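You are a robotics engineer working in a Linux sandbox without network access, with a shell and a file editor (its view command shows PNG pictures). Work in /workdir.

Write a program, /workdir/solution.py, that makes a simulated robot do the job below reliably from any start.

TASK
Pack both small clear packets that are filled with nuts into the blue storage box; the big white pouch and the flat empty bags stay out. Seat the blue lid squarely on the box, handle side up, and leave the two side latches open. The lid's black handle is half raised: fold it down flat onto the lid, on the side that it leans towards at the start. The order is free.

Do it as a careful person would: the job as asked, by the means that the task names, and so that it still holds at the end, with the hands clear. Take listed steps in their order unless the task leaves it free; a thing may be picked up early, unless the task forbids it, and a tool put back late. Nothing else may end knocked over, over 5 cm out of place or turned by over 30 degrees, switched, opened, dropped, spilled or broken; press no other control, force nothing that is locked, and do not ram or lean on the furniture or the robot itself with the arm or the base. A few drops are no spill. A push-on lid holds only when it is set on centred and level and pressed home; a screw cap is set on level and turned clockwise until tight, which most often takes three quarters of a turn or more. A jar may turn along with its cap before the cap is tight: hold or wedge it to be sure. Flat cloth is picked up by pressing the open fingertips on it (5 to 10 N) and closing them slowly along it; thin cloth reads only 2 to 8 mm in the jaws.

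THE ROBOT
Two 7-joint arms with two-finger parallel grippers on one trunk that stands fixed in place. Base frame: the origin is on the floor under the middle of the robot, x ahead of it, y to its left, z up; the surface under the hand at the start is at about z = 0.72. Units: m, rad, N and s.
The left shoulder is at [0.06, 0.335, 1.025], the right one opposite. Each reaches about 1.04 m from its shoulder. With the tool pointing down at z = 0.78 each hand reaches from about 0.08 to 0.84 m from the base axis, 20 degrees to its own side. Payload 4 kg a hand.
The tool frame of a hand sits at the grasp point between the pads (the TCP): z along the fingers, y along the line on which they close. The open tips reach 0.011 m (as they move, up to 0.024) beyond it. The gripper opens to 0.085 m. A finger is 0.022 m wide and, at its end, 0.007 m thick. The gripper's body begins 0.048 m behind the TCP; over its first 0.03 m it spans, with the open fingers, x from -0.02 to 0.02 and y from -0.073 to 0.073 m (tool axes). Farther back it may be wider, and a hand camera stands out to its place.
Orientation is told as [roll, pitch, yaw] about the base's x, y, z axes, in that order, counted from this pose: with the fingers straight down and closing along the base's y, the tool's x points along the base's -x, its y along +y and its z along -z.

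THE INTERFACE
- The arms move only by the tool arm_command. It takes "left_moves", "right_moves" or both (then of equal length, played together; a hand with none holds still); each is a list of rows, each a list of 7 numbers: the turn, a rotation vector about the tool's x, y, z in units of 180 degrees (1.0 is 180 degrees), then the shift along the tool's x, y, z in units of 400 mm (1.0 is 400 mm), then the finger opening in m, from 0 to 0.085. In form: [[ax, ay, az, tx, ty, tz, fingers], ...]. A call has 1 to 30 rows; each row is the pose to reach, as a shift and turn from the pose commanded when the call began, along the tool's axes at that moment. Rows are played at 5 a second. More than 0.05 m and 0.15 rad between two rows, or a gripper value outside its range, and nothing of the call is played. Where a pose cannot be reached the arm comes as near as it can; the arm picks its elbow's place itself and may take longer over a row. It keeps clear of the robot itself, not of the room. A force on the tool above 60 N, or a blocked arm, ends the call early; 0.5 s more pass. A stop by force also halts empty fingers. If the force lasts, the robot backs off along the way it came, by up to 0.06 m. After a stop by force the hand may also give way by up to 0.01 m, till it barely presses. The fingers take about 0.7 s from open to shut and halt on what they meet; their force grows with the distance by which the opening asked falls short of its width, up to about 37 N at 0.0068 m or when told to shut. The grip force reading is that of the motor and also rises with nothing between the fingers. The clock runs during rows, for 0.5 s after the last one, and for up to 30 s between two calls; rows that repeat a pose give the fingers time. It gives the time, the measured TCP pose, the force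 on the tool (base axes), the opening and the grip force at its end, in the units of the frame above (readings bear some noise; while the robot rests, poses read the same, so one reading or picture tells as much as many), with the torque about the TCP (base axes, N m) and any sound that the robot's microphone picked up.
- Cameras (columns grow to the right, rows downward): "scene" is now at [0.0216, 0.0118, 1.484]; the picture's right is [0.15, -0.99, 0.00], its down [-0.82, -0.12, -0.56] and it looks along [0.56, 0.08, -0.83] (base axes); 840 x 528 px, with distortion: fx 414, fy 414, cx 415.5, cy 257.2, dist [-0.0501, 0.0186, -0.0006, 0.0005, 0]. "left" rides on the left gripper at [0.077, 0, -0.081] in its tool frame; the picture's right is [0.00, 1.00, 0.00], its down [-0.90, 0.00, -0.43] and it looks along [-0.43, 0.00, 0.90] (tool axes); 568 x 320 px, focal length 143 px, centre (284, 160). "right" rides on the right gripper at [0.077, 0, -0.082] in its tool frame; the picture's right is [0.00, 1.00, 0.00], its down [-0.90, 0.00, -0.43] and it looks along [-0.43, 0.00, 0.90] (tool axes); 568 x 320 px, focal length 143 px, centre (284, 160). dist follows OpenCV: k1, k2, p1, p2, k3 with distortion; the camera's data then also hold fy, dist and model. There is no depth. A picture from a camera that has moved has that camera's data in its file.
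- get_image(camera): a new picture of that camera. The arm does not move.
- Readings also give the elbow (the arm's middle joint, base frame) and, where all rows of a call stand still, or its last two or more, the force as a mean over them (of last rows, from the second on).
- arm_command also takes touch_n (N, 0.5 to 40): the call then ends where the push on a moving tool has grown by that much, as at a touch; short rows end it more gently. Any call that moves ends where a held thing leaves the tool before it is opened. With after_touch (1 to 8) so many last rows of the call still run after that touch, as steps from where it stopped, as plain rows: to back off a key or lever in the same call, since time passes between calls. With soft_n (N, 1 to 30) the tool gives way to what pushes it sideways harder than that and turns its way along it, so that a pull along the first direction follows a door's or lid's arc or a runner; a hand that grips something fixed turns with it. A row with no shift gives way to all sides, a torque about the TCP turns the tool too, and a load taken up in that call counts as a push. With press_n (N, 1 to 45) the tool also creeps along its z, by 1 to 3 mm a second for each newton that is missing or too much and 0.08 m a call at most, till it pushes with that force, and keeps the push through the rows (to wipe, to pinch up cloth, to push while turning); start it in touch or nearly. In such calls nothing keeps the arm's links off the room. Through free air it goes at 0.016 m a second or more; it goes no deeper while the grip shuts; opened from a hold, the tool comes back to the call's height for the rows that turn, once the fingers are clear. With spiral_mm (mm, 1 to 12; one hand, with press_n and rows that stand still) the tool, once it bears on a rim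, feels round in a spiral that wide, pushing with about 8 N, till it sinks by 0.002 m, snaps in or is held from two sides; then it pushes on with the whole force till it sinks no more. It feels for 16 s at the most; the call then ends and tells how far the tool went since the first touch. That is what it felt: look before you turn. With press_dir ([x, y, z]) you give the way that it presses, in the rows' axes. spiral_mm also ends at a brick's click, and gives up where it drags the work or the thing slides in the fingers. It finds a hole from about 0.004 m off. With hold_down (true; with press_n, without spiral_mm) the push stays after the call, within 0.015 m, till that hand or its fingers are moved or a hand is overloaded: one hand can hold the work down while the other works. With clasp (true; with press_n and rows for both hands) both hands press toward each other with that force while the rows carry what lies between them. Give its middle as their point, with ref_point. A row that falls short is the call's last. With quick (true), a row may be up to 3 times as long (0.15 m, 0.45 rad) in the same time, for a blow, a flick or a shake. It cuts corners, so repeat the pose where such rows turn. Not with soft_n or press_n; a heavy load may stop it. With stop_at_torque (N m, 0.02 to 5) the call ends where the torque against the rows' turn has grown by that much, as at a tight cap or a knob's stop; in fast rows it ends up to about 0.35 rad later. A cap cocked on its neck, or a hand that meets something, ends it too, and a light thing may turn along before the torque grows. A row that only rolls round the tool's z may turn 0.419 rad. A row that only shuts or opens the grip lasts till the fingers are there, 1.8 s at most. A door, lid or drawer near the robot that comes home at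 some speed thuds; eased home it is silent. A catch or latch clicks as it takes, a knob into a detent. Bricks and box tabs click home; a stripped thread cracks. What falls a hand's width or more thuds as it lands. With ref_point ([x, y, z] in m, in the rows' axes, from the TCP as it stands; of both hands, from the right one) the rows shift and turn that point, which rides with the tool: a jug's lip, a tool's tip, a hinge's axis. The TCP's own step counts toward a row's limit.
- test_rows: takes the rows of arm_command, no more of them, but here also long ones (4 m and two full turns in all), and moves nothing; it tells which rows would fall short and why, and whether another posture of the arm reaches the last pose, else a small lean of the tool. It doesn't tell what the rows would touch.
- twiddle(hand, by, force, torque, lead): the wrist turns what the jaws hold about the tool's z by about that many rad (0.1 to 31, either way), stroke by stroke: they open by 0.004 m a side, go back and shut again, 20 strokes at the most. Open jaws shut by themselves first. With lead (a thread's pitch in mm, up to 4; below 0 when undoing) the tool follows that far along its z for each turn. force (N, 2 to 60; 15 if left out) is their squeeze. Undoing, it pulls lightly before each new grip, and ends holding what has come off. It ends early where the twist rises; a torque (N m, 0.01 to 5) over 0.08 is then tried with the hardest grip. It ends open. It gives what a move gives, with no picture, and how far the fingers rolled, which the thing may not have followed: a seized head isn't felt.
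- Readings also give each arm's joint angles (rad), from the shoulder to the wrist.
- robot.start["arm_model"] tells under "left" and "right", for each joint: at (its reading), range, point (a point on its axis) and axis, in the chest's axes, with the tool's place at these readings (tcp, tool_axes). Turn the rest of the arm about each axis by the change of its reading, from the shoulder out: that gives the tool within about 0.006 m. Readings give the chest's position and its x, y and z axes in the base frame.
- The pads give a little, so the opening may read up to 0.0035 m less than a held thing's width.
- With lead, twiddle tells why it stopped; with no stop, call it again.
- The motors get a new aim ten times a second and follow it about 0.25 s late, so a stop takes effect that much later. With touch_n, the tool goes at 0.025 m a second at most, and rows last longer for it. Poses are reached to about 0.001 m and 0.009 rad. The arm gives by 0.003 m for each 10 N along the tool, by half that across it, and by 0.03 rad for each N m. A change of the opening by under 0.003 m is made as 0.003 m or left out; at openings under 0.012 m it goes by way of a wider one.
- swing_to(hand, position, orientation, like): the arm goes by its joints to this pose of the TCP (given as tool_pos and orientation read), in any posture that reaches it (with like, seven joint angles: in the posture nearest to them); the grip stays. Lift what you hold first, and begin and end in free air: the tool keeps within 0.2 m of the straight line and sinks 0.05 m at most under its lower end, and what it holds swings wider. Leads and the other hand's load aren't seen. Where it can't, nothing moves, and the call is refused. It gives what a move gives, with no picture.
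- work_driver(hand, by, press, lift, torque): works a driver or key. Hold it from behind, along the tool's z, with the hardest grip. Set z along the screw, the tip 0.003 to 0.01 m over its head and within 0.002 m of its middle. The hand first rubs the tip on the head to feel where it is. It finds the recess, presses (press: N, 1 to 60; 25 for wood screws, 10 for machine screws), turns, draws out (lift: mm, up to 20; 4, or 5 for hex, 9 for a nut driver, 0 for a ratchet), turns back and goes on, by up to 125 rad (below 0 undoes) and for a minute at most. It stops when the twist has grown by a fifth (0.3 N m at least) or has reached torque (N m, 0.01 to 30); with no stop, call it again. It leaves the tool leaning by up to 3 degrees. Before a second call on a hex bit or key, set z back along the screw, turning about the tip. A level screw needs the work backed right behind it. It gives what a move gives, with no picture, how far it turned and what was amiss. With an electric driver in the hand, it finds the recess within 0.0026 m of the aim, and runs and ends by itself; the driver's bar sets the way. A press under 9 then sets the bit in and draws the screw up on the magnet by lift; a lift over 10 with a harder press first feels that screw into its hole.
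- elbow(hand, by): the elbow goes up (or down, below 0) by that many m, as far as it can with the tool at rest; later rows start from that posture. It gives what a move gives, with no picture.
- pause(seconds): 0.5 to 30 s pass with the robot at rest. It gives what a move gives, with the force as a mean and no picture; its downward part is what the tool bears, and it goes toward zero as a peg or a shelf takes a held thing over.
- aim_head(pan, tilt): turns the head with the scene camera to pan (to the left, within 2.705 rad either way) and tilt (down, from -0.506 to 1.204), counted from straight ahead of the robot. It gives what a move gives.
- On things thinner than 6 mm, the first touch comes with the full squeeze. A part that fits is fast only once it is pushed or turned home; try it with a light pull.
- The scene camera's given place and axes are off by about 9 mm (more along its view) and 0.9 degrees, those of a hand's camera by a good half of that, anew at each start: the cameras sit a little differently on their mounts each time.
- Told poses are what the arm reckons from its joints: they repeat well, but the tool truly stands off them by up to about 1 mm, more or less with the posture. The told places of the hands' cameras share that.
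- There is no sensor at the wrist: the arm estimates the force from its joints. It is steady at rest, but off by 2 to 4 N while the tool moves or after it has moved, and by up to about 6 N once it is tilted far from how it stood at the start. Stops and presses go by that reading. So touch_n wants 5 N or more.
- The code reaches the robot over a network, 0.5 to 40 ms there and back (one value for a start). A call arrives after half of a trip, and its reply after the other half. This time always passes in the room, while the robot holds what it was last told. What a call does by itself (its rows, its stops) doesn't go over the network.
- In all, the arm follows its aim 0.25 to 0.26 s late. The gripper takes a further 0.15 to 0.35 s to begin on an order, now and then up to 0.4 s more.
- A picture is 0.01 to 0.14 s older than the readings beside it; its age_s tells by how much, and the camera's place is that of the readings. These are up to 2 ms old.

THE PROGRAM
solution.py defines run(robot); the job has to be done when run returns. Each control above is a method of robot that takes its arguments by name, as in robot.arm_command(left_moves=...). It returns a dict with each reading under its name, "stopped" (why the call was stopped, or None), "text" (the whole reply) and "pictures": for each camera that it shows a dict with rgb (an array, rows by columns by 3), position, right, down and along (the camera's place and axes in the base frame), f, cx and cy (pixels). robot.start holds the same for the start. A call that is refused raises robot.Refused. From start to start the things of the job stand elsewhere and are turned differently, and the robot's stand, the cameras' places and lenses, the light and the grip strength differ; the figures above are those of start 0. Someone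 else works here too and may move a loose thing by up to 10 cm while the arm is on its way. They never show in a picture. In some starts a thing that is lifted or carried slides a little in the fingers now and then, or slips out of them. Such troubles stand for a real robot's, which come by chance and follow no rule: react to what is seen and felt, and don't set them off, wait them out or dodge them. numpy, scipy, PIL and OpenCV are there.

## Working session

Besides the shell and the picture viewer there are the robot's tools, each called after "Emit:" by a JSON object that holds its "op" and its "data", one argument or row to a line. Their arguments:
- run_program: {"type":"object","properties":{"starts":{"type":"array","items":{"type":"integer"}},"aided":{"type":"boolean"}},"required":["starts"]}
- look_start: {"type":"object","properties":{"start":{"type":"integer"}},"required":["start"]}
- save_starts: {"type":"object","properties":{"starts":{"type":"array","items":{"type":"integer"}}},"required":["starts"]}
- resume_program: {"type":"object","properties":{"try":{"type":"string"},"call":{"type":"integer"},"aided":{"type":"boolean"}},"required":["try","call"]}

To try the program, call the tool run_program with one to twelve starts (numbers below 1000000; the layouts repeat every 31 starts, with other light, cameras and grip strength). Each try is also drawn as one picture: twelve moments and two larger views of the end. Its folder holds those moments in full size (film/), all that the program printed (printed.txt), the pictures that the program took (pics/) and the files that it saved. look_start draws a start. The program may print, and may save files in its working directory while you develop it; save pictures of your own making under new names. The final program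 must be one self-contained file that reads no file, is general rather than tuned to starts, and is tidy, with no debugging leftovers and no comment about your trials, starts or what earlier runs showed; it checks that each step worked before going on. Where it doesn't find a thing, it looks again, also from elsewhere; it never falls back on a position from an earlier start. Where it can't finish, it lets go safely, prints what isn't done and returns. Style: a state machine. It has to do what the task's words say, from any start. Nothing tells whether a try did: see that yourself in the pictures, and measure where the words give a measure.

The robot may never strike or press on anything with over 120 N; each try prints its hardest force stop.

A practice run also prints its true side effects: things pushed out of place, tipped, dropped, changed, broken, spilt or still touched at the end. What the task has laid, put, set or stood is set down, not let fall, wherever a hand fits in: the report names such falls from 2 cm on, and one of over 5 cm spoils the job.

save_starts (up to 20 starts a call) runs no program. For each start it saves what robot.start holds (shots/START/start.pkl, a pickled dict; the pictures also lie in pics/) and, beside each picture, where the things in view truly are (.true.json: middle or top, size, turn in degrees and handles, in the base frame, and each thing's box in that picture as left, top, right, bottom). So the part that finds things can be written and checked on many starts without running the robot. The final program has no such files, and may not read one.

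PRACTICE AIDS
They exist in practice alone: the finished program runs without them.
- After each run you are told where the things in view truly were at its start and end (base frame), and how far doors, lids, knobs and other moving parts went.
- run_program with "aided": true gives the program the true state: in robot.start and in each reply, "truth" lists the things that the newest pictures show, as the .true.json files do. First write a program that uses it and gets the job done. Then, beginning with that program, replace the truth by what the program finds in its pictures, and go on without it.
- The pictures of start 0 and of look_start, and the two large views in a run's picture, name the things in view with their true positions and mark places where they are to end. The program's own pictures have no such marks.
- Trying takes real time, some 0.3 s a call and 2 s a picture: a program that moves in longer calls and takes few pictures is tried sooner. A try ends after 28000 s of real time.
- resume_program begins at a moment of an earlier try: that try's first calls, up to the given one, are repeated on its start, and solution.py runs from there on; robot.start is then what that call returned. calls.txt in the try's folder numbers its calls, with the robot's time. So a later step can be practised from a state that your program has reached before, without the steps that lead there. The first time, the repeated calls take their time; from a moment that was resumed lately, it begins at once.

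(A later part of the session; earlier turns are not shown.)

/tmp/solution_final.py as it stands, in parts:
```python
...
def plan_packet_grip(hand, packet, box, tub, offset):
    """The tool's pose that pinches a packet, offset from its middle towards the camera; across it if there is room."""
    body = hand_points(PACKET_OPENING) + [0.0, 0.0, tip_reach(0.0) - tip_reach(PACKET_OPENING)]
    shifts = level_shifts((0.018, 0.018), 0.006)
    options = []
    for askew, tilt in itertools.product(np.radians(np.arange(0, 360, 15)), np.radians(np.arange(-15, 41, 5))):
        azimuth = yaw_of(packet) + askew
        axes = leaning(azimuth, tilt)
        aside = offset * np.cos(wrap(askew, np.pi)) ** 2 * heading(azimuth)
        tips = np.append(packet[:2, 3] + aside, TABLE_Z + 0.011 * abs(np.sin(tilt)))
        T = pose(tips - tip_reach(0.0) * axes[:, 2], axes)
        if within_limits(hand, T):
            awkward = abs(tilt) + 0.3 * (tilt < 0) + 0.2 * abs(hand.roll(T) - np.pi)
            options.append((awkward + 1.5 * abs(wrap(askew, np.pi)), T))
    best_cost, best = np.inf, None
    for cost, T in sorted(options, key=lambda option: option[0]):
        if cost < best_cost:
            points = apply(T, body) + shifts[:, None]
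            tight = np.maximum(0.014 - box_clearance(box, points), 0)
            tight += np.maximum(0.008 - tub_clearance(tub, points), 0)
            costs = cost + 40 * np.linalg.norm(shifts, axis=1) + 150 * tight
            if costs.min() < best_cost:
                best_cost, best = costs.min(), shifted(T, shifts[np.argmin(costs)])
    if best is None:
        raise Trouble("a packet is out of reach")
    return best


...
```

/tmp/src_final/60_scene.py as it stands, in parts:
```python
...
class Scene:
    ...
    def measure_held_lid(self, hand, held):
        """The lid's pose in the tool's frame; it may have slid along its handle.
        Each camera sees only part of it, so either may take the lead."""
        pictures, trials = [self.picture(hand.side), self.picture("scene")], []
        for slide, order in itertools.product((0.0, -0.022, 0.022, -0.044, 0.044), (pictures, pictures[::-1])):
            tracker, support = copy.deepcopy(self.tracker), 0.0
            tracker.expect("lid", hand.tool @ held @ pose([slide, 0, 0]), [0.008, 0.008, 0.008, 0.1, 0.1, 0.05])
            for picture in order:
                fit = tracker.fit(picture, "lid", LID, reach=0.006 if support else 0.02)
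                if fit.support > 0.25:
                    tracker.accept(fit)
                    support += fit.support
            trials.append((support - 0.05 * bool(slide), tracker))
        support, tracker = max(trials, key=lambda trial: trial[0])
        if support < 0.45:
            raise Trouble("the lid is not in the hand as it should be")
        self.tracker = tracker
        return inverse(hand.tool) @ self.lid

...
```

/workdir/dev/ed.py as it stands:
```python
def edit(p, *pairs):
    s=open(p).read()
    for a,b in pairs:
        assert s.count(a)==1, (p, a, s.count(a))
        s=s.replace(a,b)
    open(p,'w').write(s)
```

View /tmp/verify.png

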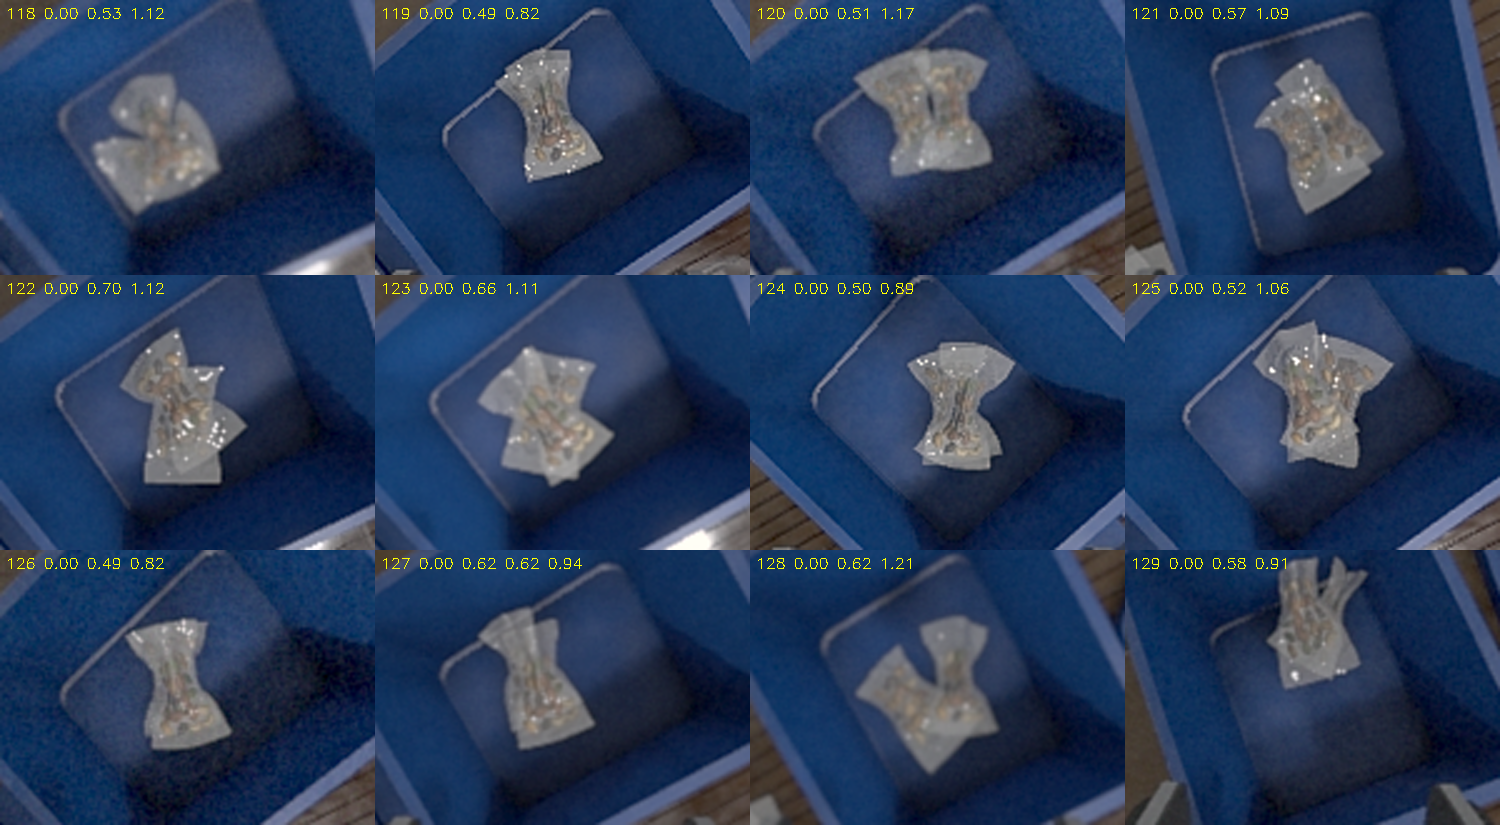

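View /workdir/runs/046_start127/film.png

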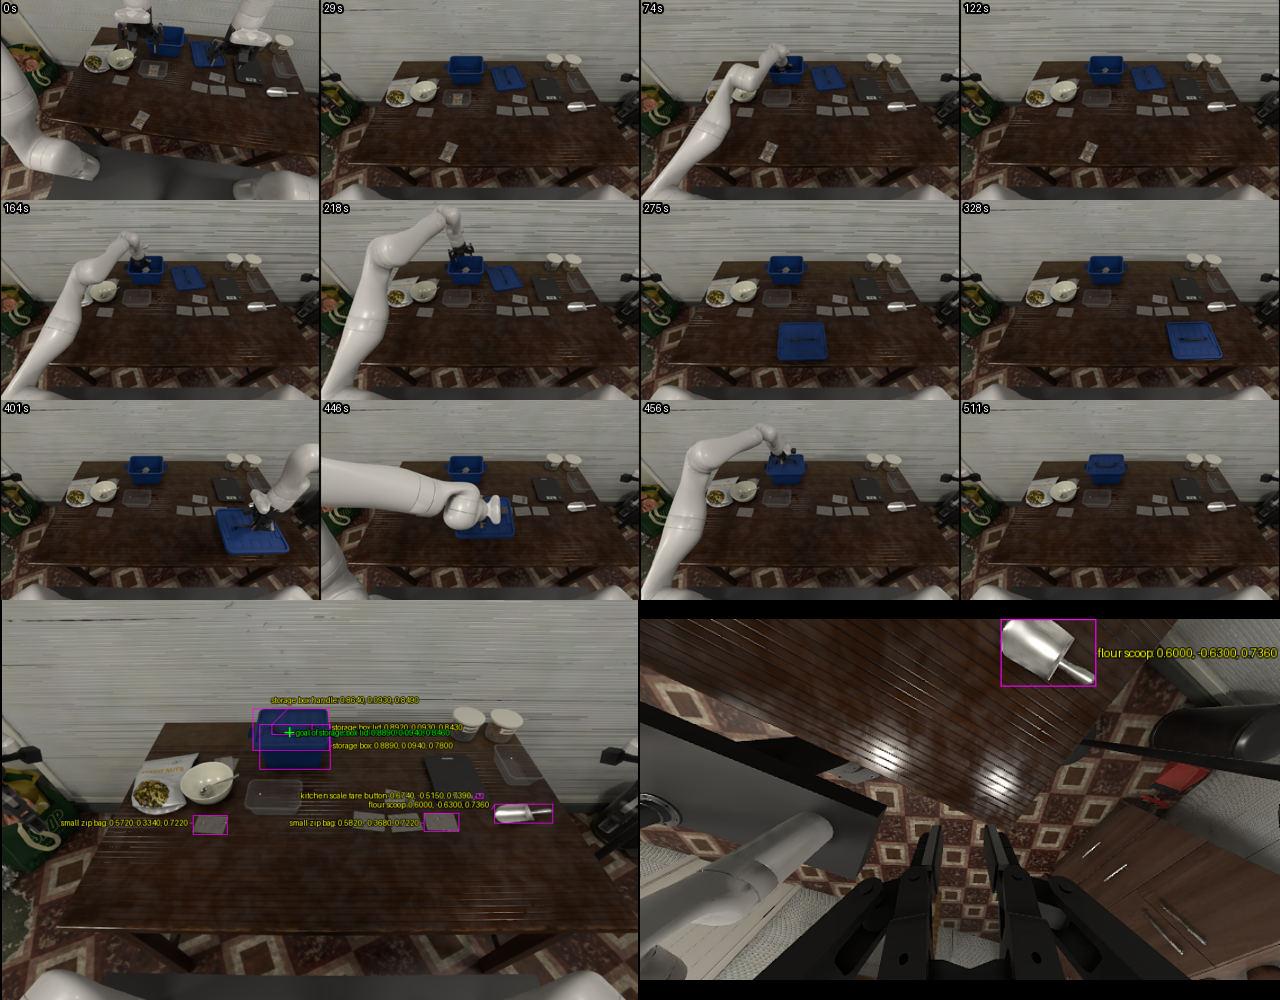

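```bash
cd /workdir && python - <<'E'
import sys; sys.path.insert(0,'dev')
from ed import edit
edit('src/60_scene.py',
('pictures, trials = [','pictures, options = ['),
('trials.append(','options.append('),
('max(trials, key=lambda trial: trial[0])','max(options, key=lambda option: option[0])'))
E
./build.sh && diff /tmp/solution_final.py solution.py
```

```text
1462 solution.py
1000c1000
<         pictures, trials = [self.picture(hand.side), self.picture("scene")], []
---
>         pictures, options = [self.picture(hand.side), self.picture("scene")], []
1009,1010c1009,1010
<             trials.append((support - 0.05 * bool(slide), tracker))
<         support, tracker = max(trials, key=lambda trial: trial[0])
---
>             options.append((support - 0.05 * bool(slide), tracker))
>         support, tracker = max(options, key=lambda option: option[0])
```

Emit:
{"op": "run_program", "data": {
  "starts": [130,131,132,133,134,135,136,137,138,139,140,141]
}}

```text
start 130: the program ran to its end; ended at 263 s after 120 calls; force stops 0; side effects: none; picture: runs/047_start130/film.png
truly, at the start (base frame, m): nut packet middle [0.601, 0.139, 0.75], turned -90.0 degrees; storage box middle [0.897, 0.107, 0.78], turned -85.0 degrees; nut packet middle [0.297, 0.194, 0.73], turned -128.0 degrees; storage box lid middle [0.835, -0.193, 0.73], turned -20.0 degrees; storage box handle middle [0.84, -0.178, 0.759], turned to 54.8 degrees (shut 0.0, open 180.0); small zip bag middle [0.53, -0.258, 0.722]; small zip bag middle [0.535, -0.148, 0.722]; clear tub middle [0.601, 0.139, 0.747], turned -90.0 degrees; small zip bag middle [0.532, -0.368, 0.722]; small zip bag middle [0.522, 0.334, 0.722]; torn zip bag middle [0.625, -0.258, 0.722]; spoon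 middle [0.646, 0.32, 0.769], turned 94.0 degrees
truly, at the end (base frame, m): storage box middle [0.898, 0.107, 0.78], turned -85.0 degrees; storage box lid middle [0.901, 0.106, 0.843], turned 95.0 degrees; storage box handle middle [0.873, 0.104, 0.849], turned to -0.0 degrees (shut 0.0, open 180.0); flour scoop middle [0.55, -0.63, 0.736], turned -86.0 degrees; kitchen scale tare button middle [0.624, -0.515, 0.739], slid to -0.0 (shut 0.0, open 0.002); small zip bag middle [0.532, -0.368, 0.722]; small zip bag middle [0.522, 0.334, 0.722]; nut pouch middle [0.688, 0.532, 0.736]; bowl middle [0.644, 0.353, 0.756], turned -90.0 degrees; spoon middle [0.646, 0.32, 0.769], turned 94.0 degrees; kitchen scale middle [0.71, -0.46, 0.729], turned -90.0 degrees
truly, parts that move: storage box handle turns from 0 (shut) to 180 (open) degrees: 54.8 at the start, -0 to 56 on the way, -0 at the end; kitchen scale tare button slides from 0 (shut) to 2 (open) mm: -0 at the start, -0 to -0 on the way, -0 at the end; left box latch turns from 0 (shut) to 80 (open) degrees: 80 at the start, 80 to 80 on the way, 80 at the end; right box latch turns from 0 (shut) to 80 (open) degrees: 80 at the start, 80 to 80 on the way, 80 at the end

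start 131: the program ran to its end; ended at 260 s after 121 calls; force stops 0; side effects: none; picture: runs/047_start131/film.png
truly, at the start (base frame, m): nut packet middle [0.6, 0.089, 0.75], turned -90.0 degrees; storage box middle [0.751, 0.089, 0.78], turned -90.0 degrees; nut packet middle [0.291, -0.14, 0.73], turned -76.0 degrees; storage box lid middle [0.923, -0.237, 0.73], turned 150.0 degrees; storage box handle middle [0.915, -0.251, 0.759], turned to 54.8 degrees (shut 0.0, open 180.0); clear tub middle [0.6, 0.089, 0.747], turned -90.0 degrees; small zip bag middle [0.535, -0.198, 0.722]; small zip bag middle [0.522, 0.284, 0.722]; small zip bag middle [0.53, -0.308, 0.722]; left box latch middle [0.751, 0.223, 0.82], turned to 80.0 degrees (shut 0.0, open 80.0); spoon middle [0.645, 0.271, 0.769], turned 94.0 degrees; bowl middle [0.644, 0.303, 0.756], turned -90.0 degrees; right box latch middle [0.751, -0.045, 0.82], turned to 80.0 degrees (shut 0.0, open 80.0); torn zip bag middle [0.625, -0.308, 0.722]; small zip bag middle [0.532, -0.418, 0.722]
truly, at the end (base frame, m): storage box middle [0.751, 0.089, 0.78], turned -90.0 degrees; storage box lid middle [0.752, 0.089, 0.843], turned 90.0 degrees; storage box handle middle [0.725, 0.09, 0.849], turned to -0.0 degrees (shut 0.0, open 180.0); flour scoop middle [0.55, -0.68, 0.736], turned -86.0 degrees; small zip bag middle [0.532, -0.418, 0.722]; kitchen scale tare button middle [0.624, -0.565, 0.739], slid to -0.0 (shut 0.0, open 0.002); small zip bag middle [0.53, -0.308, 0.722]; nut pouch middle [0.688, 0.482, 0.736]; small zip bag middle [0.522, 0.284, 0.722]; kitchen scale middle [0.71, -0.51, 0.729], turned -90.0 degrees
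truly, parts that move: storage box handle turns from 0 (shut) to 180 (open) degrees: 54.8 at the start, -0 to 54.8 on the way, -0 at the end; left box latch turns from 0 (shut) to 80 (open) degrees: 80 at the start, 80 to 80 on the way, 80 at the end; right box latch turns from 0 (shut) to 80 (open) degrees: 80 at the start, 80 to 80 on the way, 80 at the end; kitchen scale tare button slides from 0 (shut) to 2 (open) mm: -0 at the start, -0 to -0 on the way, -0 at the end

start 132: the program ran to its end; ended at 403 s after 192 calls; force stops 0; side effects: none; picture: runs/047_start132/film.png
truly, at the start (base frame, m): nut packet middle [0.601, 0.139, 0.75], turned -90.0 degrees; storage box middle [0.751, 0.139, 0.78], turned -90.0 degrees; nut packet middle [0.3, -0.09, 0.73], turned -2.0 degrees; storage box lid middle [0.772, -0.189, 0.732], turned -165.0 degrees; storage box handle middle [0.776, -0.204, 0.76], turned to 54.9 degrees (shut 0.0, open 180.0); clear tub middle [0.601, 0.139, 0.747], turned -90.0 degrees; small zip bag middle [0.53, -0.258, 0.722]; small zip bag middle [0.535, -0.148, 0.722]; small zip bag middle [0.522, 0.334, 0.722]; small zip bag middle [0.532, -0.368, 0.722]; left box latch middle [0.751, 0.272, 0.82], turned to 80.0 degrees (shut 0.0, open 80.0)
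truly, at the end (base frame, m): storage box middle [0.751, 0.139, 0.78], turned -90.0 degrees; storage box lid middle [0.753, 0.139, 0.843], turned 90.0 degrees; storage box handle middle [0.725, 0.139, 0.849], turned to -0.0 degrees (shut 0.0, open 180.0); flour scoop middle [0.55, -0.63, 0.736], turned -86.0 degrees; kitchen scale tare button middle [0.624, -0.515, 0.739], slid to -0.0 (shut 0.0, open 0.002); small zip bag middle [0.532, -0.368, 0.722]; small zip bag middle [0.522, 0.334, 0.722]; nut pouch middle [0.688, 0.532, 0.736]; bowl middle [0.644, 0.353, 0.756], turned -90.0 degrees; spoon middle [0.646, 0.32, 0.769], turned 94.0 degrees; kitchen scale middle [0.71, -0.46, 0.729], turned -90.0 degrees
truly, parts that move: storage box handle turns from 0 (shut) to 180 (open) degrees: 54.9 at the start, -0 to 79.8 on the way, -0 at the end; left box latch turns from 0 (shut) to 80 (open) degrees: 80 at the start, 80 to 80 on the way, 80 at the end; kitchen scale tare button slides from 0 (shut) to 2 (open) mm: -0 at the start, -0 to -0 on the way, -0 at the end; right box latch turns from 0 (shut) to 80 (open) degrees: 80 at the start, 80 to 80 on the way, 80 at the end
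PICK_LID: the right hand did not arrive: stopped in row 7 (right hand): the held thing left the tool; the commanded pose is now the measured one
PICK_LID: the right hand did not arrive: stopped in row 8 (right hand): the held thing left the tool; the commanded pose is now the measured one
PICK_LID: the right hand did not arrive: stopped in row 4 (right hand): the held thing left the tool; the commanded pose is now the measured one

start 133: the program ran to its end; ended at 253 s after 120 calls; force stops 0; side effects: none; picture: runs/047_start133/film.png
truly, at the start (base frame, m): nut packet middle [0.6, 0.139, 0.75], turned -90.0 degrees; storage box middle [0.892, 0.115, 0.78], turned 169.0 degrees; nut packet middle [0.413, -0.146, 0.73], turned -14.0 degrees; storage box lid middle [0.745, -0.198, 0.732], turned 62.0 degrees; storage box handle middle [0.731, -0.19, 0.76], turned to 54.7 degrees (shut 0.0, open 180.0); clear tub middle [0.6, 0.139, 0.747], turned -90.0 degrees; right box latch middle [0.761, 0.141, 0.82], turned to 80.0 degrees (shut 0.0, open 80.0); small zip bag middle [0.522, 0.334, 0.722]; small zip bag middle [0.53, -0.258, 0.722]; small zip bag middle [0.535, -0.148, 0.722]; spoon middle [0.645, 0.321, 0.769], turned 94.0 degrees; bowl middle [0.644, 0.353, 0.756], turned -90.0 degrees; small zip bag middle [0.532, -0.368, 0.722]
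truly, at the end (base frame, m): storage box middle [0.892, 0.115, 0.78], turned 169.0 degrees; storage box lid middle [0.893, 0.114, 0.843], turned -11.0 degrees; storage box handle middle [0.898, 0.141, 0.849], turned to -0.0 degrees (shut 0.0, open 180.0); flour scoop middle [0.55, -0.63, 0.736], turned -86.0 degrees; kitchen scale tare button middle [0.624, -0.515, 0.739], slid to -0.0 (shut 0.0, open 0.002); small zip bag middle [0.532, -0.368, 0.722]; small zip bag middle [0.522, 0.334, 0.722]; nut pouch middle [0.688, 0.532, 0.736]; bowl middle [0.644, 0.353, 0.756], turned -90.0 degrees; spoon middle [0.645, 0.321, 0.769], turned 94.0 degrees; kitchen scale middle [0.71, -0.46, 0.729], turned -90.0 degrees
truly, parts that move: storage box handle turns from 0 (shut) to 180 (open) degrees: 54.7 at the start, -0 to 55.9 on the way, -0 at the end; right box latch turns from 0 (shut) to 80 (open) degrees: 80 at the start, 80 to 80 on the way, 80 at the end; kitchen scale tare button slides from 0 (shut) to 2 (open) mm: -0 at the start, -0 to -0 on the way, -0 at the end; left box latch turns from 0 (shut) to 80 (open) degrees: 80 at the start, 80 to 80 on the way, 80 at the end

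start 134: the program ran to its end; ended at 259 s after 123 calls; force stops 0; side effects: none; picture: runs/047_start134/film.png
truly, at the start (base frame, m): nut packet middle [0.65, 0.139, 0.75], turned -90.0 degrees; storage box middle [0.801, 0.139, 0.78], turned -90.0 degrees; nut packet middle [0.371, 0.158, 0.73], turned -39.0 degrees; storage box lid middle [0.98, -0.139, 0.73], turned -164.0 degrees; storage box handle middle [0.984, -0.154, 0.759], turned to 54.8 degrees (shut 0.0, open 180.0); small zip bag middle [0.585, -0.148, 0.722]; small zip bag middle [0.58, -0.258, 0.722]; small zip bag middle [0.582, -0.368, 0.722]
truly, at the end (base frame, m): storage box middle [0.801, 0.139, 0.78], turned -90.0 degrees; storage box lid middle [0.803, 0.139, 0.843], turned 90.0 degrees; storage box handle middle [0.775, 0.139, 0.849], turned to -0.0 degrees (shut 0.0, open 180.0); flour scoop middle [0.6, -0.63, 0.736], turned -86.0 degrees; kitchen scale tare button middle [0.674, -0.515, 0.739], slid to -0.0 (shut 0.0, open 0.002); small zip bag middle [0.582, -0.368, 0.722]; small zip bag middle [0.572, 0.334, 0.722]
truly, parts that move: storage box handle turns from 0 (shut) to 180 (open) degrees: 54.8 at the start, -0 to 54.8 on the way, -0 at the end; kitchen scale tare button slides from 0 (shut) to 2 (open) mm: -0 at the start, -0 to -0 on the way, -0 at the end; left box latch turns from 0 (shut) to 80 (open) degrees: 80 at the start, 80 to 80 on the way, 80 at the end; right box latch turns from 0 (shut) to 80 (open) degrees: 80 at the start, 80 to 80 on the way, 80 at the end

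start 135: the program ran to its end; ended at 274 s after 124 calls; force stops 0; side effects: none; picture: runs/047_start135/film.png
truly, at the start (base frame, m): nut packet middle [0.651, 0.139, 0.75], turned -90.0 degrees; storage box middle [0.801, 0.139, 0.78], turned -90.0 degrees; nut packet middle [0.294, 0.253, 0.73], turned 178.0 degrees; storage box lid middle [0.881, -0.192, 0.73], turned 86.0 degrees; storage box handle middle [0.865, -0.191, 0.759], turned to 54.8 degrees (shut 0.0, open 180.0); clear tub middle [0.651, 0.139, 0.747], turned -90.0 degrees; small zip bag middle [0.58, -0.258, 0.722]; small zip bag middle [0.585, -0.148, 0.722]
truly, at the end (base frame, m): storage box middle [0.801, 0.139, 0.78], turned -90.0 degrees; storage box lid middle [0.804, 0.139, 0.843], turned 90.0 degrees; storage box handle middle [0.776, 0.139, 0.849], turned to -0.0 degrees (shut 0.0, open 180.0); flour scoop middle [0.6, -0.63, 0.736], turned -86.0 degrees; kitchen scale tare button middle [0.674, -0.515, 0.739], slid to -0.0 (shut 0.0, open 0.002); small zip bag middle [0.582, -0.368, 0.722]; small zip bag middle [0.572, 0.334, 0.722]
truly, parts that move: storage box handle turns from 0 (shut) to 180 (open) degrees: 54.8 at the start, -0 to 56.5 on the way, -0 at the end; kitchen scale tare button slides from 0 (shut) to 2 (open) mm: -0 at the start, -0 to -0 on the way, -0 at the end; left box latch turns from 0 (shut) to 80 (open) degrees: 80 at the start, 80 to 80 on the way, 80 at the end; right box latch turns from 0 (shut) to 80 (open) degrees: 80 at the start, 80 to 80 on the way, 80 at the end

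start 136: the program ran to its end; ended at 223 s after 104 calls; force stops 0; side effects: none; picture: runs/047_start136/film.png
truly, at the start (base frame, m): nut packet middle [0.601, 0.089, 0.75], turned -90.0 degrees; storage box middle [0.751, 0.089, 0.78], turned -90.0 degrees; nut packet middle [0.331, -0.061, 0.73], turned -179.0 degrees; storage box lid middle [0.798, -0.207, 0.73], turned 26.0 degrees; storage box handle middle [0.791, -0.193, 0.759], turned to 54.8 degrees (shut 0.0, open 180.0); small zip bag middle [0.535, -0.198, 0.722]; small zip bag middle [0.53, -0.308, 0.722]; clear tub middle [0.601, 0.089, 0.747], turned -90.0 degrees; small zip bag middle [0.522, 0.284, 0.722]
truly, at the end (base frame, m): storage box middle [0.751, 0.089, 0.78], turned -90.0 degrees; storage box lid middle [0.751, 0.091, 0.843], turned 90.0 degrees; storage box handle middle [0.724, 0.091, 0.849], turned to -0.0 degrees (shut 0.0, open 180.0); flour scoop middle [0.55, -0.68, 0.736], turned -86.0 degrees; small zip bag middle [0.532, -0.418, 0.722]; kitchen scale tare button middle [0.624, -0.565, 0.739], slid to -0.0 (shut 0.0, open 0.002); small zip bag middle [0.53, -0.308, 0.722]; nut pouch middle [0.688, 0.482, 0.736]; kitchen scale middle [0.71, -0.51, 0.729], turned -90.0 degrees; small zip bag middle [0.522, 0.284, 0.722]
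truly, parts that move: storage box handle turns from 0 (shut) to 180 (open) degrees: 54.8 at the start, -0 to 55.2 on the way, -0 at the end; kitchen scale tare button slides from 0 (shut) to 2 (open) mm: -0 at the start, -0 to -0 on the way, -0 at the end; left box latch turns from 0 (shut) to 80 (open) degrees: 80 at the start, 80 to 80 on the way, 80 at the end; right box latch turns from 0 (shut) to 80 (open) degrees: 80 at the start, 80 to 80 on the way, 80 at the end

start 137: the program ran to its end; ended at 262 s after 126 calls; force stops 0; side effects: none; picture: runs/047_start137/film.png
truly, at the start (base frame, m): nut packet middle [0.6, 0.239, 0.75], turned -90.0 degrees; storage box middle [0.751, 0.239, 0.78], turned -90.0 degrees; nut packet middle [0.475, 0.142, 0.73], turned 6.0 degrees; storage box lid middle [0.929, -0.07, 0.73], turned 140.0 degrees; storage box handle middle [0.919, -0.082, 0.759], turned to 54.8 degrees (shut 0.0, open 180.0); small zip bag middle [0.53, -0.158, 0.722]; small zip bag middle [0.535, -0.048, 0.722]; torn zip bag middle [0.625, -0.158, 0.722]; small zip bag middle [0.532, -0.268, 0.722]; right box latch middle [0.751, 0.105, 0.82], turned to 80.0 degrees (shut 0.0, open 80.0); clear tub middle [0.6, 0.239, 0.747], turned -90.0 degrees
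truly, at the end (base frame, m): storage box middle [0.751, 0.239, 0.78], turned -90.0 degrees; storage box lid middle [0.753, 0.239, 0.843], turned 90.0 degrees; storage box handle middle [0.725, 0.239, 0.849], turned to -0.0 degrees (shut 0.0, open 180.0); flour scoop middle [0.55, -0.53, 0.736], turned -86.0 degrees; small zip bag middle [0.522, 0.434, 0.722]; bowl middle [0.644, 0.453, 0.756], turned -90.0 degrees; spoon middle [0.645, 0.421, 0.769], turned 94.0 degrees; kitchen scale tare button middle [0.624, -0.415, 0.739], slid to -0.0 (shut 0.0, open 0.002); nut pouch middle [0.688, 0.632, 0.736]; small zip bag middle [0.532, -0.268, 0.722]
truly, parts that move: storage box handle turns from 0 (shut) to 180 (open) degrees: 54.8 at the start, -0 to 54.8 on the way, -0 at the end; right box latch turns from 0 (shut) to 80 (open) degrees: 80 at the start, 80 to 80 on the way, 80 at the end; kitchen scale tare button slides from 0 (shut) to 2 (open) mm: -0 at the start, -0 to -0 on the way, -0 at the end; left box latch turns from 0 (shut) to 80 (open) degrees: 80 at the start, 80 to 80 on the way, 80 at the end

start 138: the program ran to its end; ended at 250 s after 122 calls; force stops 0; side effects: none; picture: runs/047_start138/film.png
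truly, at the start (base frame, m): nut packet middle [0.601, 0.189, 0.75], turned -90.0 degrees; storage box middle [0.751, 0.189, 0.78], turned -90.0 degrees; nut packet middle [0.473, 0.185, 0.73], turned 10.0 degrees; storage box lid middle [0.86, -0.143, 0.73], turned 168.0 degrees; storage box handle middle [0.857, -0.159, 0.759], turned to 54.8 degrees (shut 0.0, open 180.0); clear tub middle [0.601, 0.189, 0.747], turned -90.0 degrees; small zip bag middle [0.53, -0.208, 0.722]
truly, at the end (base frame, m): storage box middle [0.751, 0.189, 0.78], turned -90.0 degrees; storage box lid middle [0.752, 0.188, 0.843], turned 90.0 degrees; storage box handle middle [0.725, 0.188, 0.849], turned to -0.0 degrees (shut 0.0, open 180.0); flour scoop middle [0.55, -0.58, 0.736], turned -86.0 degrees; small zip bag middle [0.522, 0.384, 0.722]; kitchen scale tare button middle [0.624, -0.465, 0.739], slid to -0.0 (shut 0.0, open 0.002); bowl middle [0.644, 0.403, 0.756], turned -90.0 degrees; spoon middle [0.646, 0.37, 0.769], turned 94.0 degrees; small zip bag middle [0.532, -0.318, 0.722]; nut pouch middle [0.688, 0.582, 0.736]
truly, parts that move: storage box handle turns from 0 (shut) to 180 (open) degrees: 54.8 at the start, -0 to 55.3 on the way, -0 at the end; kitchen scale tare button slides from 0 (shut) to 2 (open) mm: -0 at the start, -0 to -0 on the way, -0 at the end; left box latch turns from 0 (shut) to 80 (open) degrees: 80 at the start, 80 to 80 on the way, 80 at the end; right box latch turns from 0 (shut) to 80 (open) degrees: 80 at the start, 80 to 80 on the way, 80 at the end

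start 139: the program ran to its end; ended at 269 s after 123 calls; force stops 0; side effects: none; picture: runs/047_start139/film.png
truly, at the start (base frame, m): nut packet middle [0.601, 0.089, 0.75], turned -90.0 degrees; storage box middle [0.889, 0.092, 0.78], turned 10.0 degrees; nut packet middle [0.409, 0.22, 0.73], turned 133.0 degrees; storage box lid middle [0.932, -0.258, 0.73], turned -14.0 degrees; storage box handle middle [0.936, -0.243, 0.759], turned to 54.8 degrees (shut 0.0, open 180.0); small zip bag middle [0.535, -0.198, 0.722]; clear tub middle [0.601, 0.089, 0.747], turned -90.0 degrees; small zip bag middle [0.53, -0.308, 0.722]; small zip bag middle [0.522, 0.284, 0.722]; left box latch middle [0.757, 0.07, 0.82], turned to 80.0 degrees (shut 0.0, open 80.0); spoon middle [0.646, 0.27, 0.769], turned 94.0 degrees; torn zip bag middle [0.625, -0.308, 0.722]; bowl middle [0.644, 0.303, 0.756], turned -90.0 degrees
truly, at the end (base frame, m): storage box middle [0.889, 0.092, 0.78], turned 10.0 degrees; storage box lid middle [0.89, 0.092, 0.843], turned -170.0 degrees; storage box handle middle [0.895, 0.065, 0.849], turned to -0.0 degrees (shut 0.0, open 180.0); flour scoop middle [0.55, -0.68, 0.736], turned -86.0 degrees; small zip bag middle [0.532, -0.418, 0.722]; kitchen scale tare button middle [0.624, -0.565, 0.739], slid to -0.0 (shut 0.0, open 0.002); small zip bag middle [0.53, -0.308, 0.722]; nut pouch middle [0.688, 0.482, 0.736]; kitchen scale middle [0.71, -0.51, 0.729], turned -90.0 degrees; small zip bag middle [0.522, 0.284, 0.722]
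truly, parts that move: storage box handle turns from 0 (shut) to 180 (open) degrees: 54.8 at the start, -0 to 54.8 on the way, -0 at the end; left box latch turns from 0 (shut) to 80 (open) degrees: 80 at the start, 80 to 80 on the way, 80 at the end; kitchen scale tare button slides from 0 (shut) to 2 (open) mm: -0 at the start, -0 to -0 on the way, -0 at the end; right box latch turns from 0 (shut) to 80 (open) degrees: 80 at the start, 80 to 80 on the way, 80 at the end

start 140: the program ran to its end; ended at 260 s after 120 calls; force stops 0; side effects: none; picture: runs/047_start140/film.png
truly, at the start (base frame, m): nut packet middle [0.651, 0.139, 0.75], turned -90.0 degrees; storage box middle [0.917, 0.181, 0.78], turned -3.0 degrees; nut packet middle [0.463, -0.141, 0.73], turned 3.0 degrees; storage box lid middle [0.898, -0.085, 0.73], turned 83.0 degrees; storage box handle middle [0.882, -0.083, 0.759], turned to 54.8 degrees (shut 0.0, open 180.0); small zip bag middle [0.572, 0.334, 0.722]; clear tub middle [0.651, 0.139, 0.747], turned -90.0 degrees; left box latch middle [0.784, 0.188, 0.82], turned to 80.0 degrees (shut 0.0, open 80.0); spoon middle [0.696, 0.32, 0.769], turned 94.0 degrees; bowl middle [0.694, 0.353, 0.756], turned -90.0 degrees
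truly, at the end (base frame, m): storage box middle [0.917, 0.181, 0.78], turned -3.0 degrees; storage box lid middle [0.916, 0.181, 0.843], turned -3.0 degrees; storage box handle middle [0.918, 0.208, 0.849], turned to -0.0 degrees (shut 0.0, open 180.0); flour scoop middle [0.6, -0.63, 0.736], turned -86.0 degrees; kitchen scale tare button middle [0.674, -0.515, 0.739], slid to -0.0 (shut 0.0, open 0.002); small zip bag middle [0.582, -0.368, 0.722]; small zip bag middle [0.572, 0.334, 0.722]
truly, parts that move: storage box handle turns from 0 (shut) to 180 (open) degrees: 54.8 at the start, -0 to 62.2 on the way, -0 at the end; left box latch turns from 0 (shut) to 80 (open) degrees: 80 at the start, 80 to 80 on the way, 80 at the end; kitchen scale tare button slides from 0 (shut) to 2 (open) mm: -0 at the start, -0 to -0 on the way, -0 at the end; right box latch turns from 0 (shut) to 80 (open) degrees: 80 at the start, 80 to 80 on the way, 80 at the end

start 141: the program ran to its end; ended at 382 s after 168 calls; force stops 0; side effects: none; picture: runs/047_start141/film.png
truly, at the start (base frame, m): nut packet middle [0.601, 0.139, 0.75], turned -90.0 degrees; storage box middle [0.904, 0.122, 0.78], turned -39.0 degrees; nut packet middle [0.428, 0.234, 0.73], turned -145.0 degrees; storage box lid middle [0.903, -0.193, 0.73], turned 107.0 degrees; storage box handle middle [0.888, -0.198, 0.759], turned to 54.8 degrees (shut 0.0, open 180.0); clear tub middle [0.601, 0.139, 0.747], turned -90.0 degrees; small zip bag middle [0.522, 0.334, 0.722]; small zip bag middle [0.535, -0.148, 0.722]; small zip bag middle [0.53, -0.258, 0.722]; spoon middle [0.646, 0.32, 0.769], turned 94.0 degrees; bowl middle [0.644, 0.353, 0.756],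 turned -90.0 degrees
truly, at the end (base frame, m): storage box middle [0.904, 0.122, 0.78], turned -39.0 degrees; storage box lid middle [0.905, 0.121, 0.843], turned 141.0 degrees; storage box handle middle [0.888, 0.1, 0.849], turned to -0.0 degrees (shut 0.0, open 180.0); flour scoop middle [0.55, -0.63, 0.736], turned -86.0 degrees; kitchen scale tare button middle [0.624, -0.515, 0.739], slid to -0.0 (shut 0.0, open 0.002); small zip bag middle [0.532, -0.368, 0.722]; small zip bag middle [0.522, 0.334, 0.722]; nut pouch middle [0.688, 0.532, 0.736]; bowl middle [0.644, 0.353, 0.756], turned -90.0 degrees; spoon middle [0.646, 0.32, 0.769], turned 94.0 degrees; kitchen scale middle [0.71, -0.46, 0.729], turned -90.0 degrees
truly, parts that move: storage box handle turns from 0 (shut) to 180 (open) degrees: 54.8 at the start, -0 to 77.7 on the way, -0 at the end; kitchen scale tare button slides from 0 (shut) to 2 (open) mm: -0 at the start, -0 to -0 on the way, -0 at the end; left box latch turns from 0 (shut) to 80 (open) degrees: 80 at the start, 80 to 80 on the way, 80 at the end; right box latch turns from 0 (shut) to 80 (open) degrees: 80 at the start, 80 to 80 on the way, 80 at the end
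PICK_LID: the right hand did not arrive: stopped in row 6 (right hand): the held thing left the tool; the commanded pose is now the measured one
PICK_LID: the left hand did not arrive: stopped in row 9 (left hand): the held thing left the tool; the commanded pose is now the measured one
```

```bash
cd /workdir && wc -l solution.py && python -c "import ast;ast.parse(open('solution.py').read());print('ok')" && grep -nE "open\(|pickle|truth|imwrite|\.save\(" solution.py; OMP_NUM_THREADS=1 python dev/verify.py 047
```

```text
1462 solution.py
ok
```

View /tmp/verify.png

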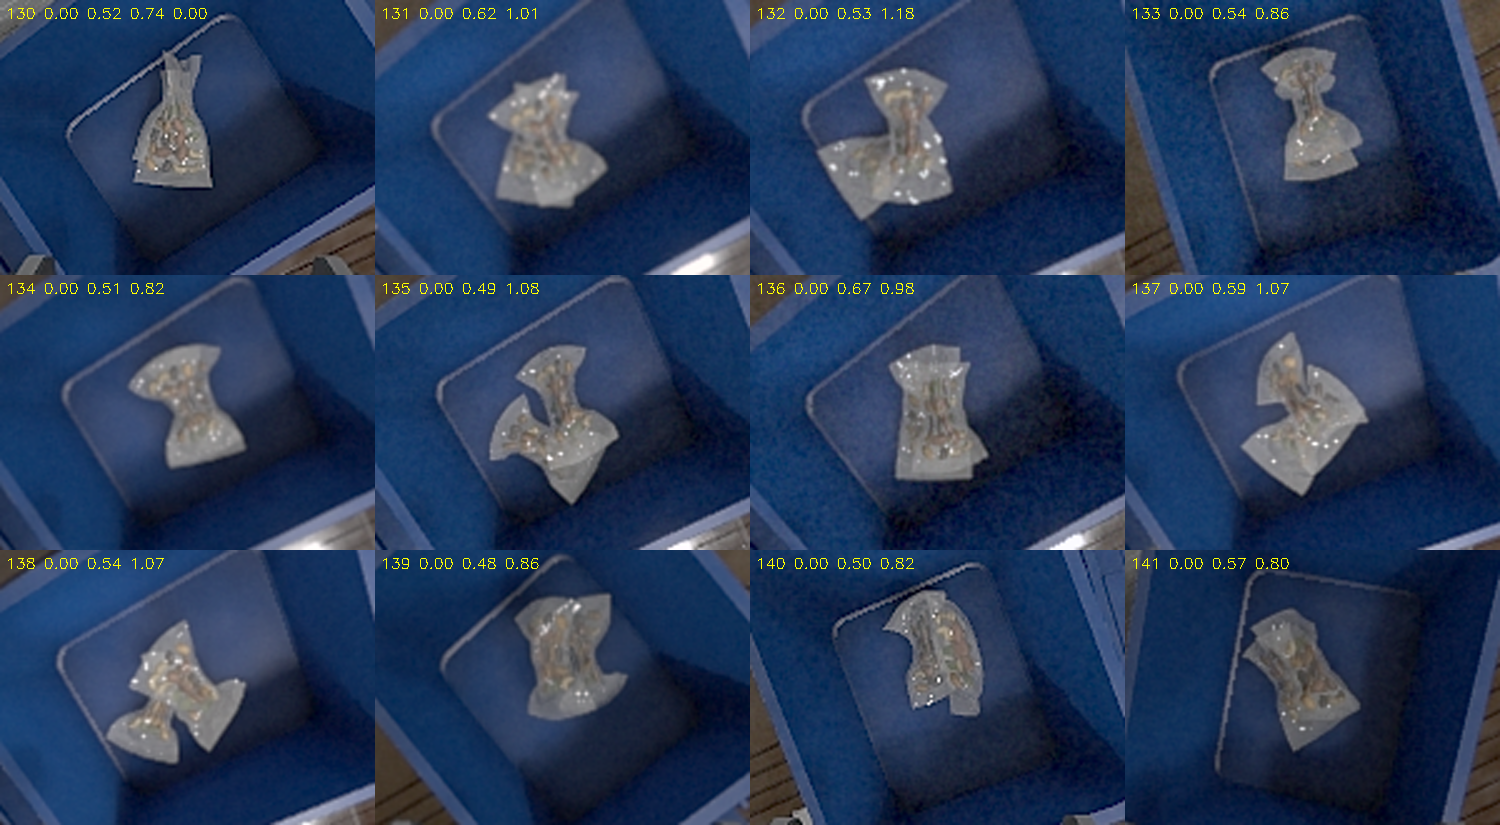

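```bash
cd /workdir && cat dev/verify.py; ls; ls -d */047* */*047* 2>/dev/null | head -30
```

```text
exec(open('/workdir/dev/lib.py').read())
import multiprocessing as mp
def one(d):
    pics=[p for p in sorted(glob.glob(d+'/pics/*.png')) if not p.split('/')[-1].startswith('000')]
    s=Scene(None); s.locate(s.tracker.aim(loadpng(pics[0])),'box',s.TABLE); s.update(s.tracker.aim(loadpng(pics[1])),'box'); s.update(s.tracker.aim(loadpng(pics[2])),'box')
    vals=[]; shown=None
    for f,nxt in zip(pics,pics[1:]):
        if 'left' not in f.split('/')[-1] or 'scene' not in nxt: continue
        p=s.tracker.aim(loadpng(f)); fit=s.tracker.fit(p,'box',BOX,s.box,s.STANDING['box'])
        if fit.support<0.7: continue
        v=film_in_box(p,fit.apparent); vals.append(v)
        if v>0.3 and (shown is None or v>shown[0]+0.1): shown=(v,p,fit)
        if shown and sum(x>0.3 for x in vals)>=2 and shown[0]>0.76: break
    v,p,fit=shown; u=p.project(apply(fit.apparent,[0,0,0.02])).astype(int)
    im=bgr(p)[max(u[1]-55,0):u[1]+55,u[0]-75:u[0]+75]; im=cv2.resize(im,(375,275),interpolation=cv2.INTER_CUBIC)
    cv2.putText(im,d.split('start')[1]+' '+' '.join('%.2f'%x for x in vals),(5,18),0,0.5,(0,255,255),1)
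    return im
ds=sorted(glob.glob('/workdir/runs/%s_start*'%sys.argv[1]))
with mp.Pool(2) as p: cv2.imwrite('/tmp/verify.png',mosaic(p.map(one,ds),4))
__pycache__
build.sh
dev
pics
runs
shots
solution.py
src
start0
summ.py
runs/047_start130
runs/047_start130
runs/047_start131
runs/047_start131
runs/047_start132
runs/047_start132
runs/047_start133
runs/047_start133
runs/047_start134
runs/047_start134
runs/047_start135
runs/047_start135
runs/047_start136
runs/047_start136
runs/047_start137
runs/047_start137
runs/047_start138
runs/047_start138
runs/047_start139
runs/047_start139
runs/047_start140
runs/047_start140
runs/047_start141
runs/047_start141
```

```bash
cd /workdir && for s in 130 134; do echo "=== $s"; ls runs/047_start$s; cat runs/047_start$s/printed.txt; ls runs/047_start$s/pics/*.png | xargs -n1 basename | tr '\n' ' '; echo; ls runs/047_start$s/film; done
```

```text
=== 130
calls.txt
film
film.png
pics
printed.txt
solution.py
000_left.png 000_right.png 000_scene.png 006_scene.png 009_left.png 011_left.png 014_scene.png 017_left.png 024_left.png 033_left.png 045_left.png 048_scene.png 051_left.png 055_left.png 065_left.png 076_left.png 078_scene.png 080_right.png 083_right.png 085_right.png 092_right.png 093_scene.png 095_right.png 096_scene.png 103_scene.png 105_left.png 108_left.png 110_left.png 117_left.png 118_scene.png 120_left.png 121_scene.png 123_left.png 124_scene.png 126_left.png 127_scene.png 131_left.png 133_left.png 140_left.png 142_left.png 145_left.png 
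00_0s.png
01_12s.png
02_41s.png
03_64s.png
04_90s.png
05_102s.png
06_133s.png
07_161s.png
08_193s.png
09_216s.png
10_229s.png
11_263s.png
=== 134
calls.txt
film
film.png
pics
printed.txt
solution.py
000_left.png 000_right.png 000_scene.png 006_scene.png 009_left.png 011_left.png 014_scene.png 017_left.png 024_left.png 033_left.png 046_left.png 048_scene.png 051_left.png 055_left.png 066_left.png 078_left.png 081_scene.png 084_right.png 086_right.png 089_right.png 096_right.png 097_scene.png 099_right.png 100_scene.png 107_scene.png 109_left.png 112_left.png 114_left.png 121_left.png 122_scene.png 124_left.png 125_scene.png 127_left.png 128_scene.png 130_left.png 131_scene.png 135_left.png 137_left.png 144_left.png 146_left.png 149_left.png 
00_0s.png
01_19s.png
02_37s.png
03_68s.png
04_88s.png
05_114s.png
06_138s.png
07_163s.png
08_178s.png
09_216s.png
10_225s.png
11_259s.png
```

```bash
cd /workdir && python - <<'E'
import cv2,numpy as np
rows=[]
for s,names in ((130,['000_scene','048_scene','078_scene','076_left']),(134,['000_scene','048_scene','081_scene','078_left'])):
    ims=[]
    for n in names:
        im=cv2.imread(f'runs/047_start{s}/pics/{n}.png')
        im=cv2.resize(im,(840,528),interpolation=cv2.INTER_CUBIC)
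        cv2.putText(im,f'{s} {n}',(5,22),0,0.7,(0,255,255),2); ims.append(im)
    cv2.imwrite(f'/tmp/chk{s}.png',np.vstack([np.hstack(ims[:2]),np.hstack(ims[2:])]))
E
```

```text
(no output)
```

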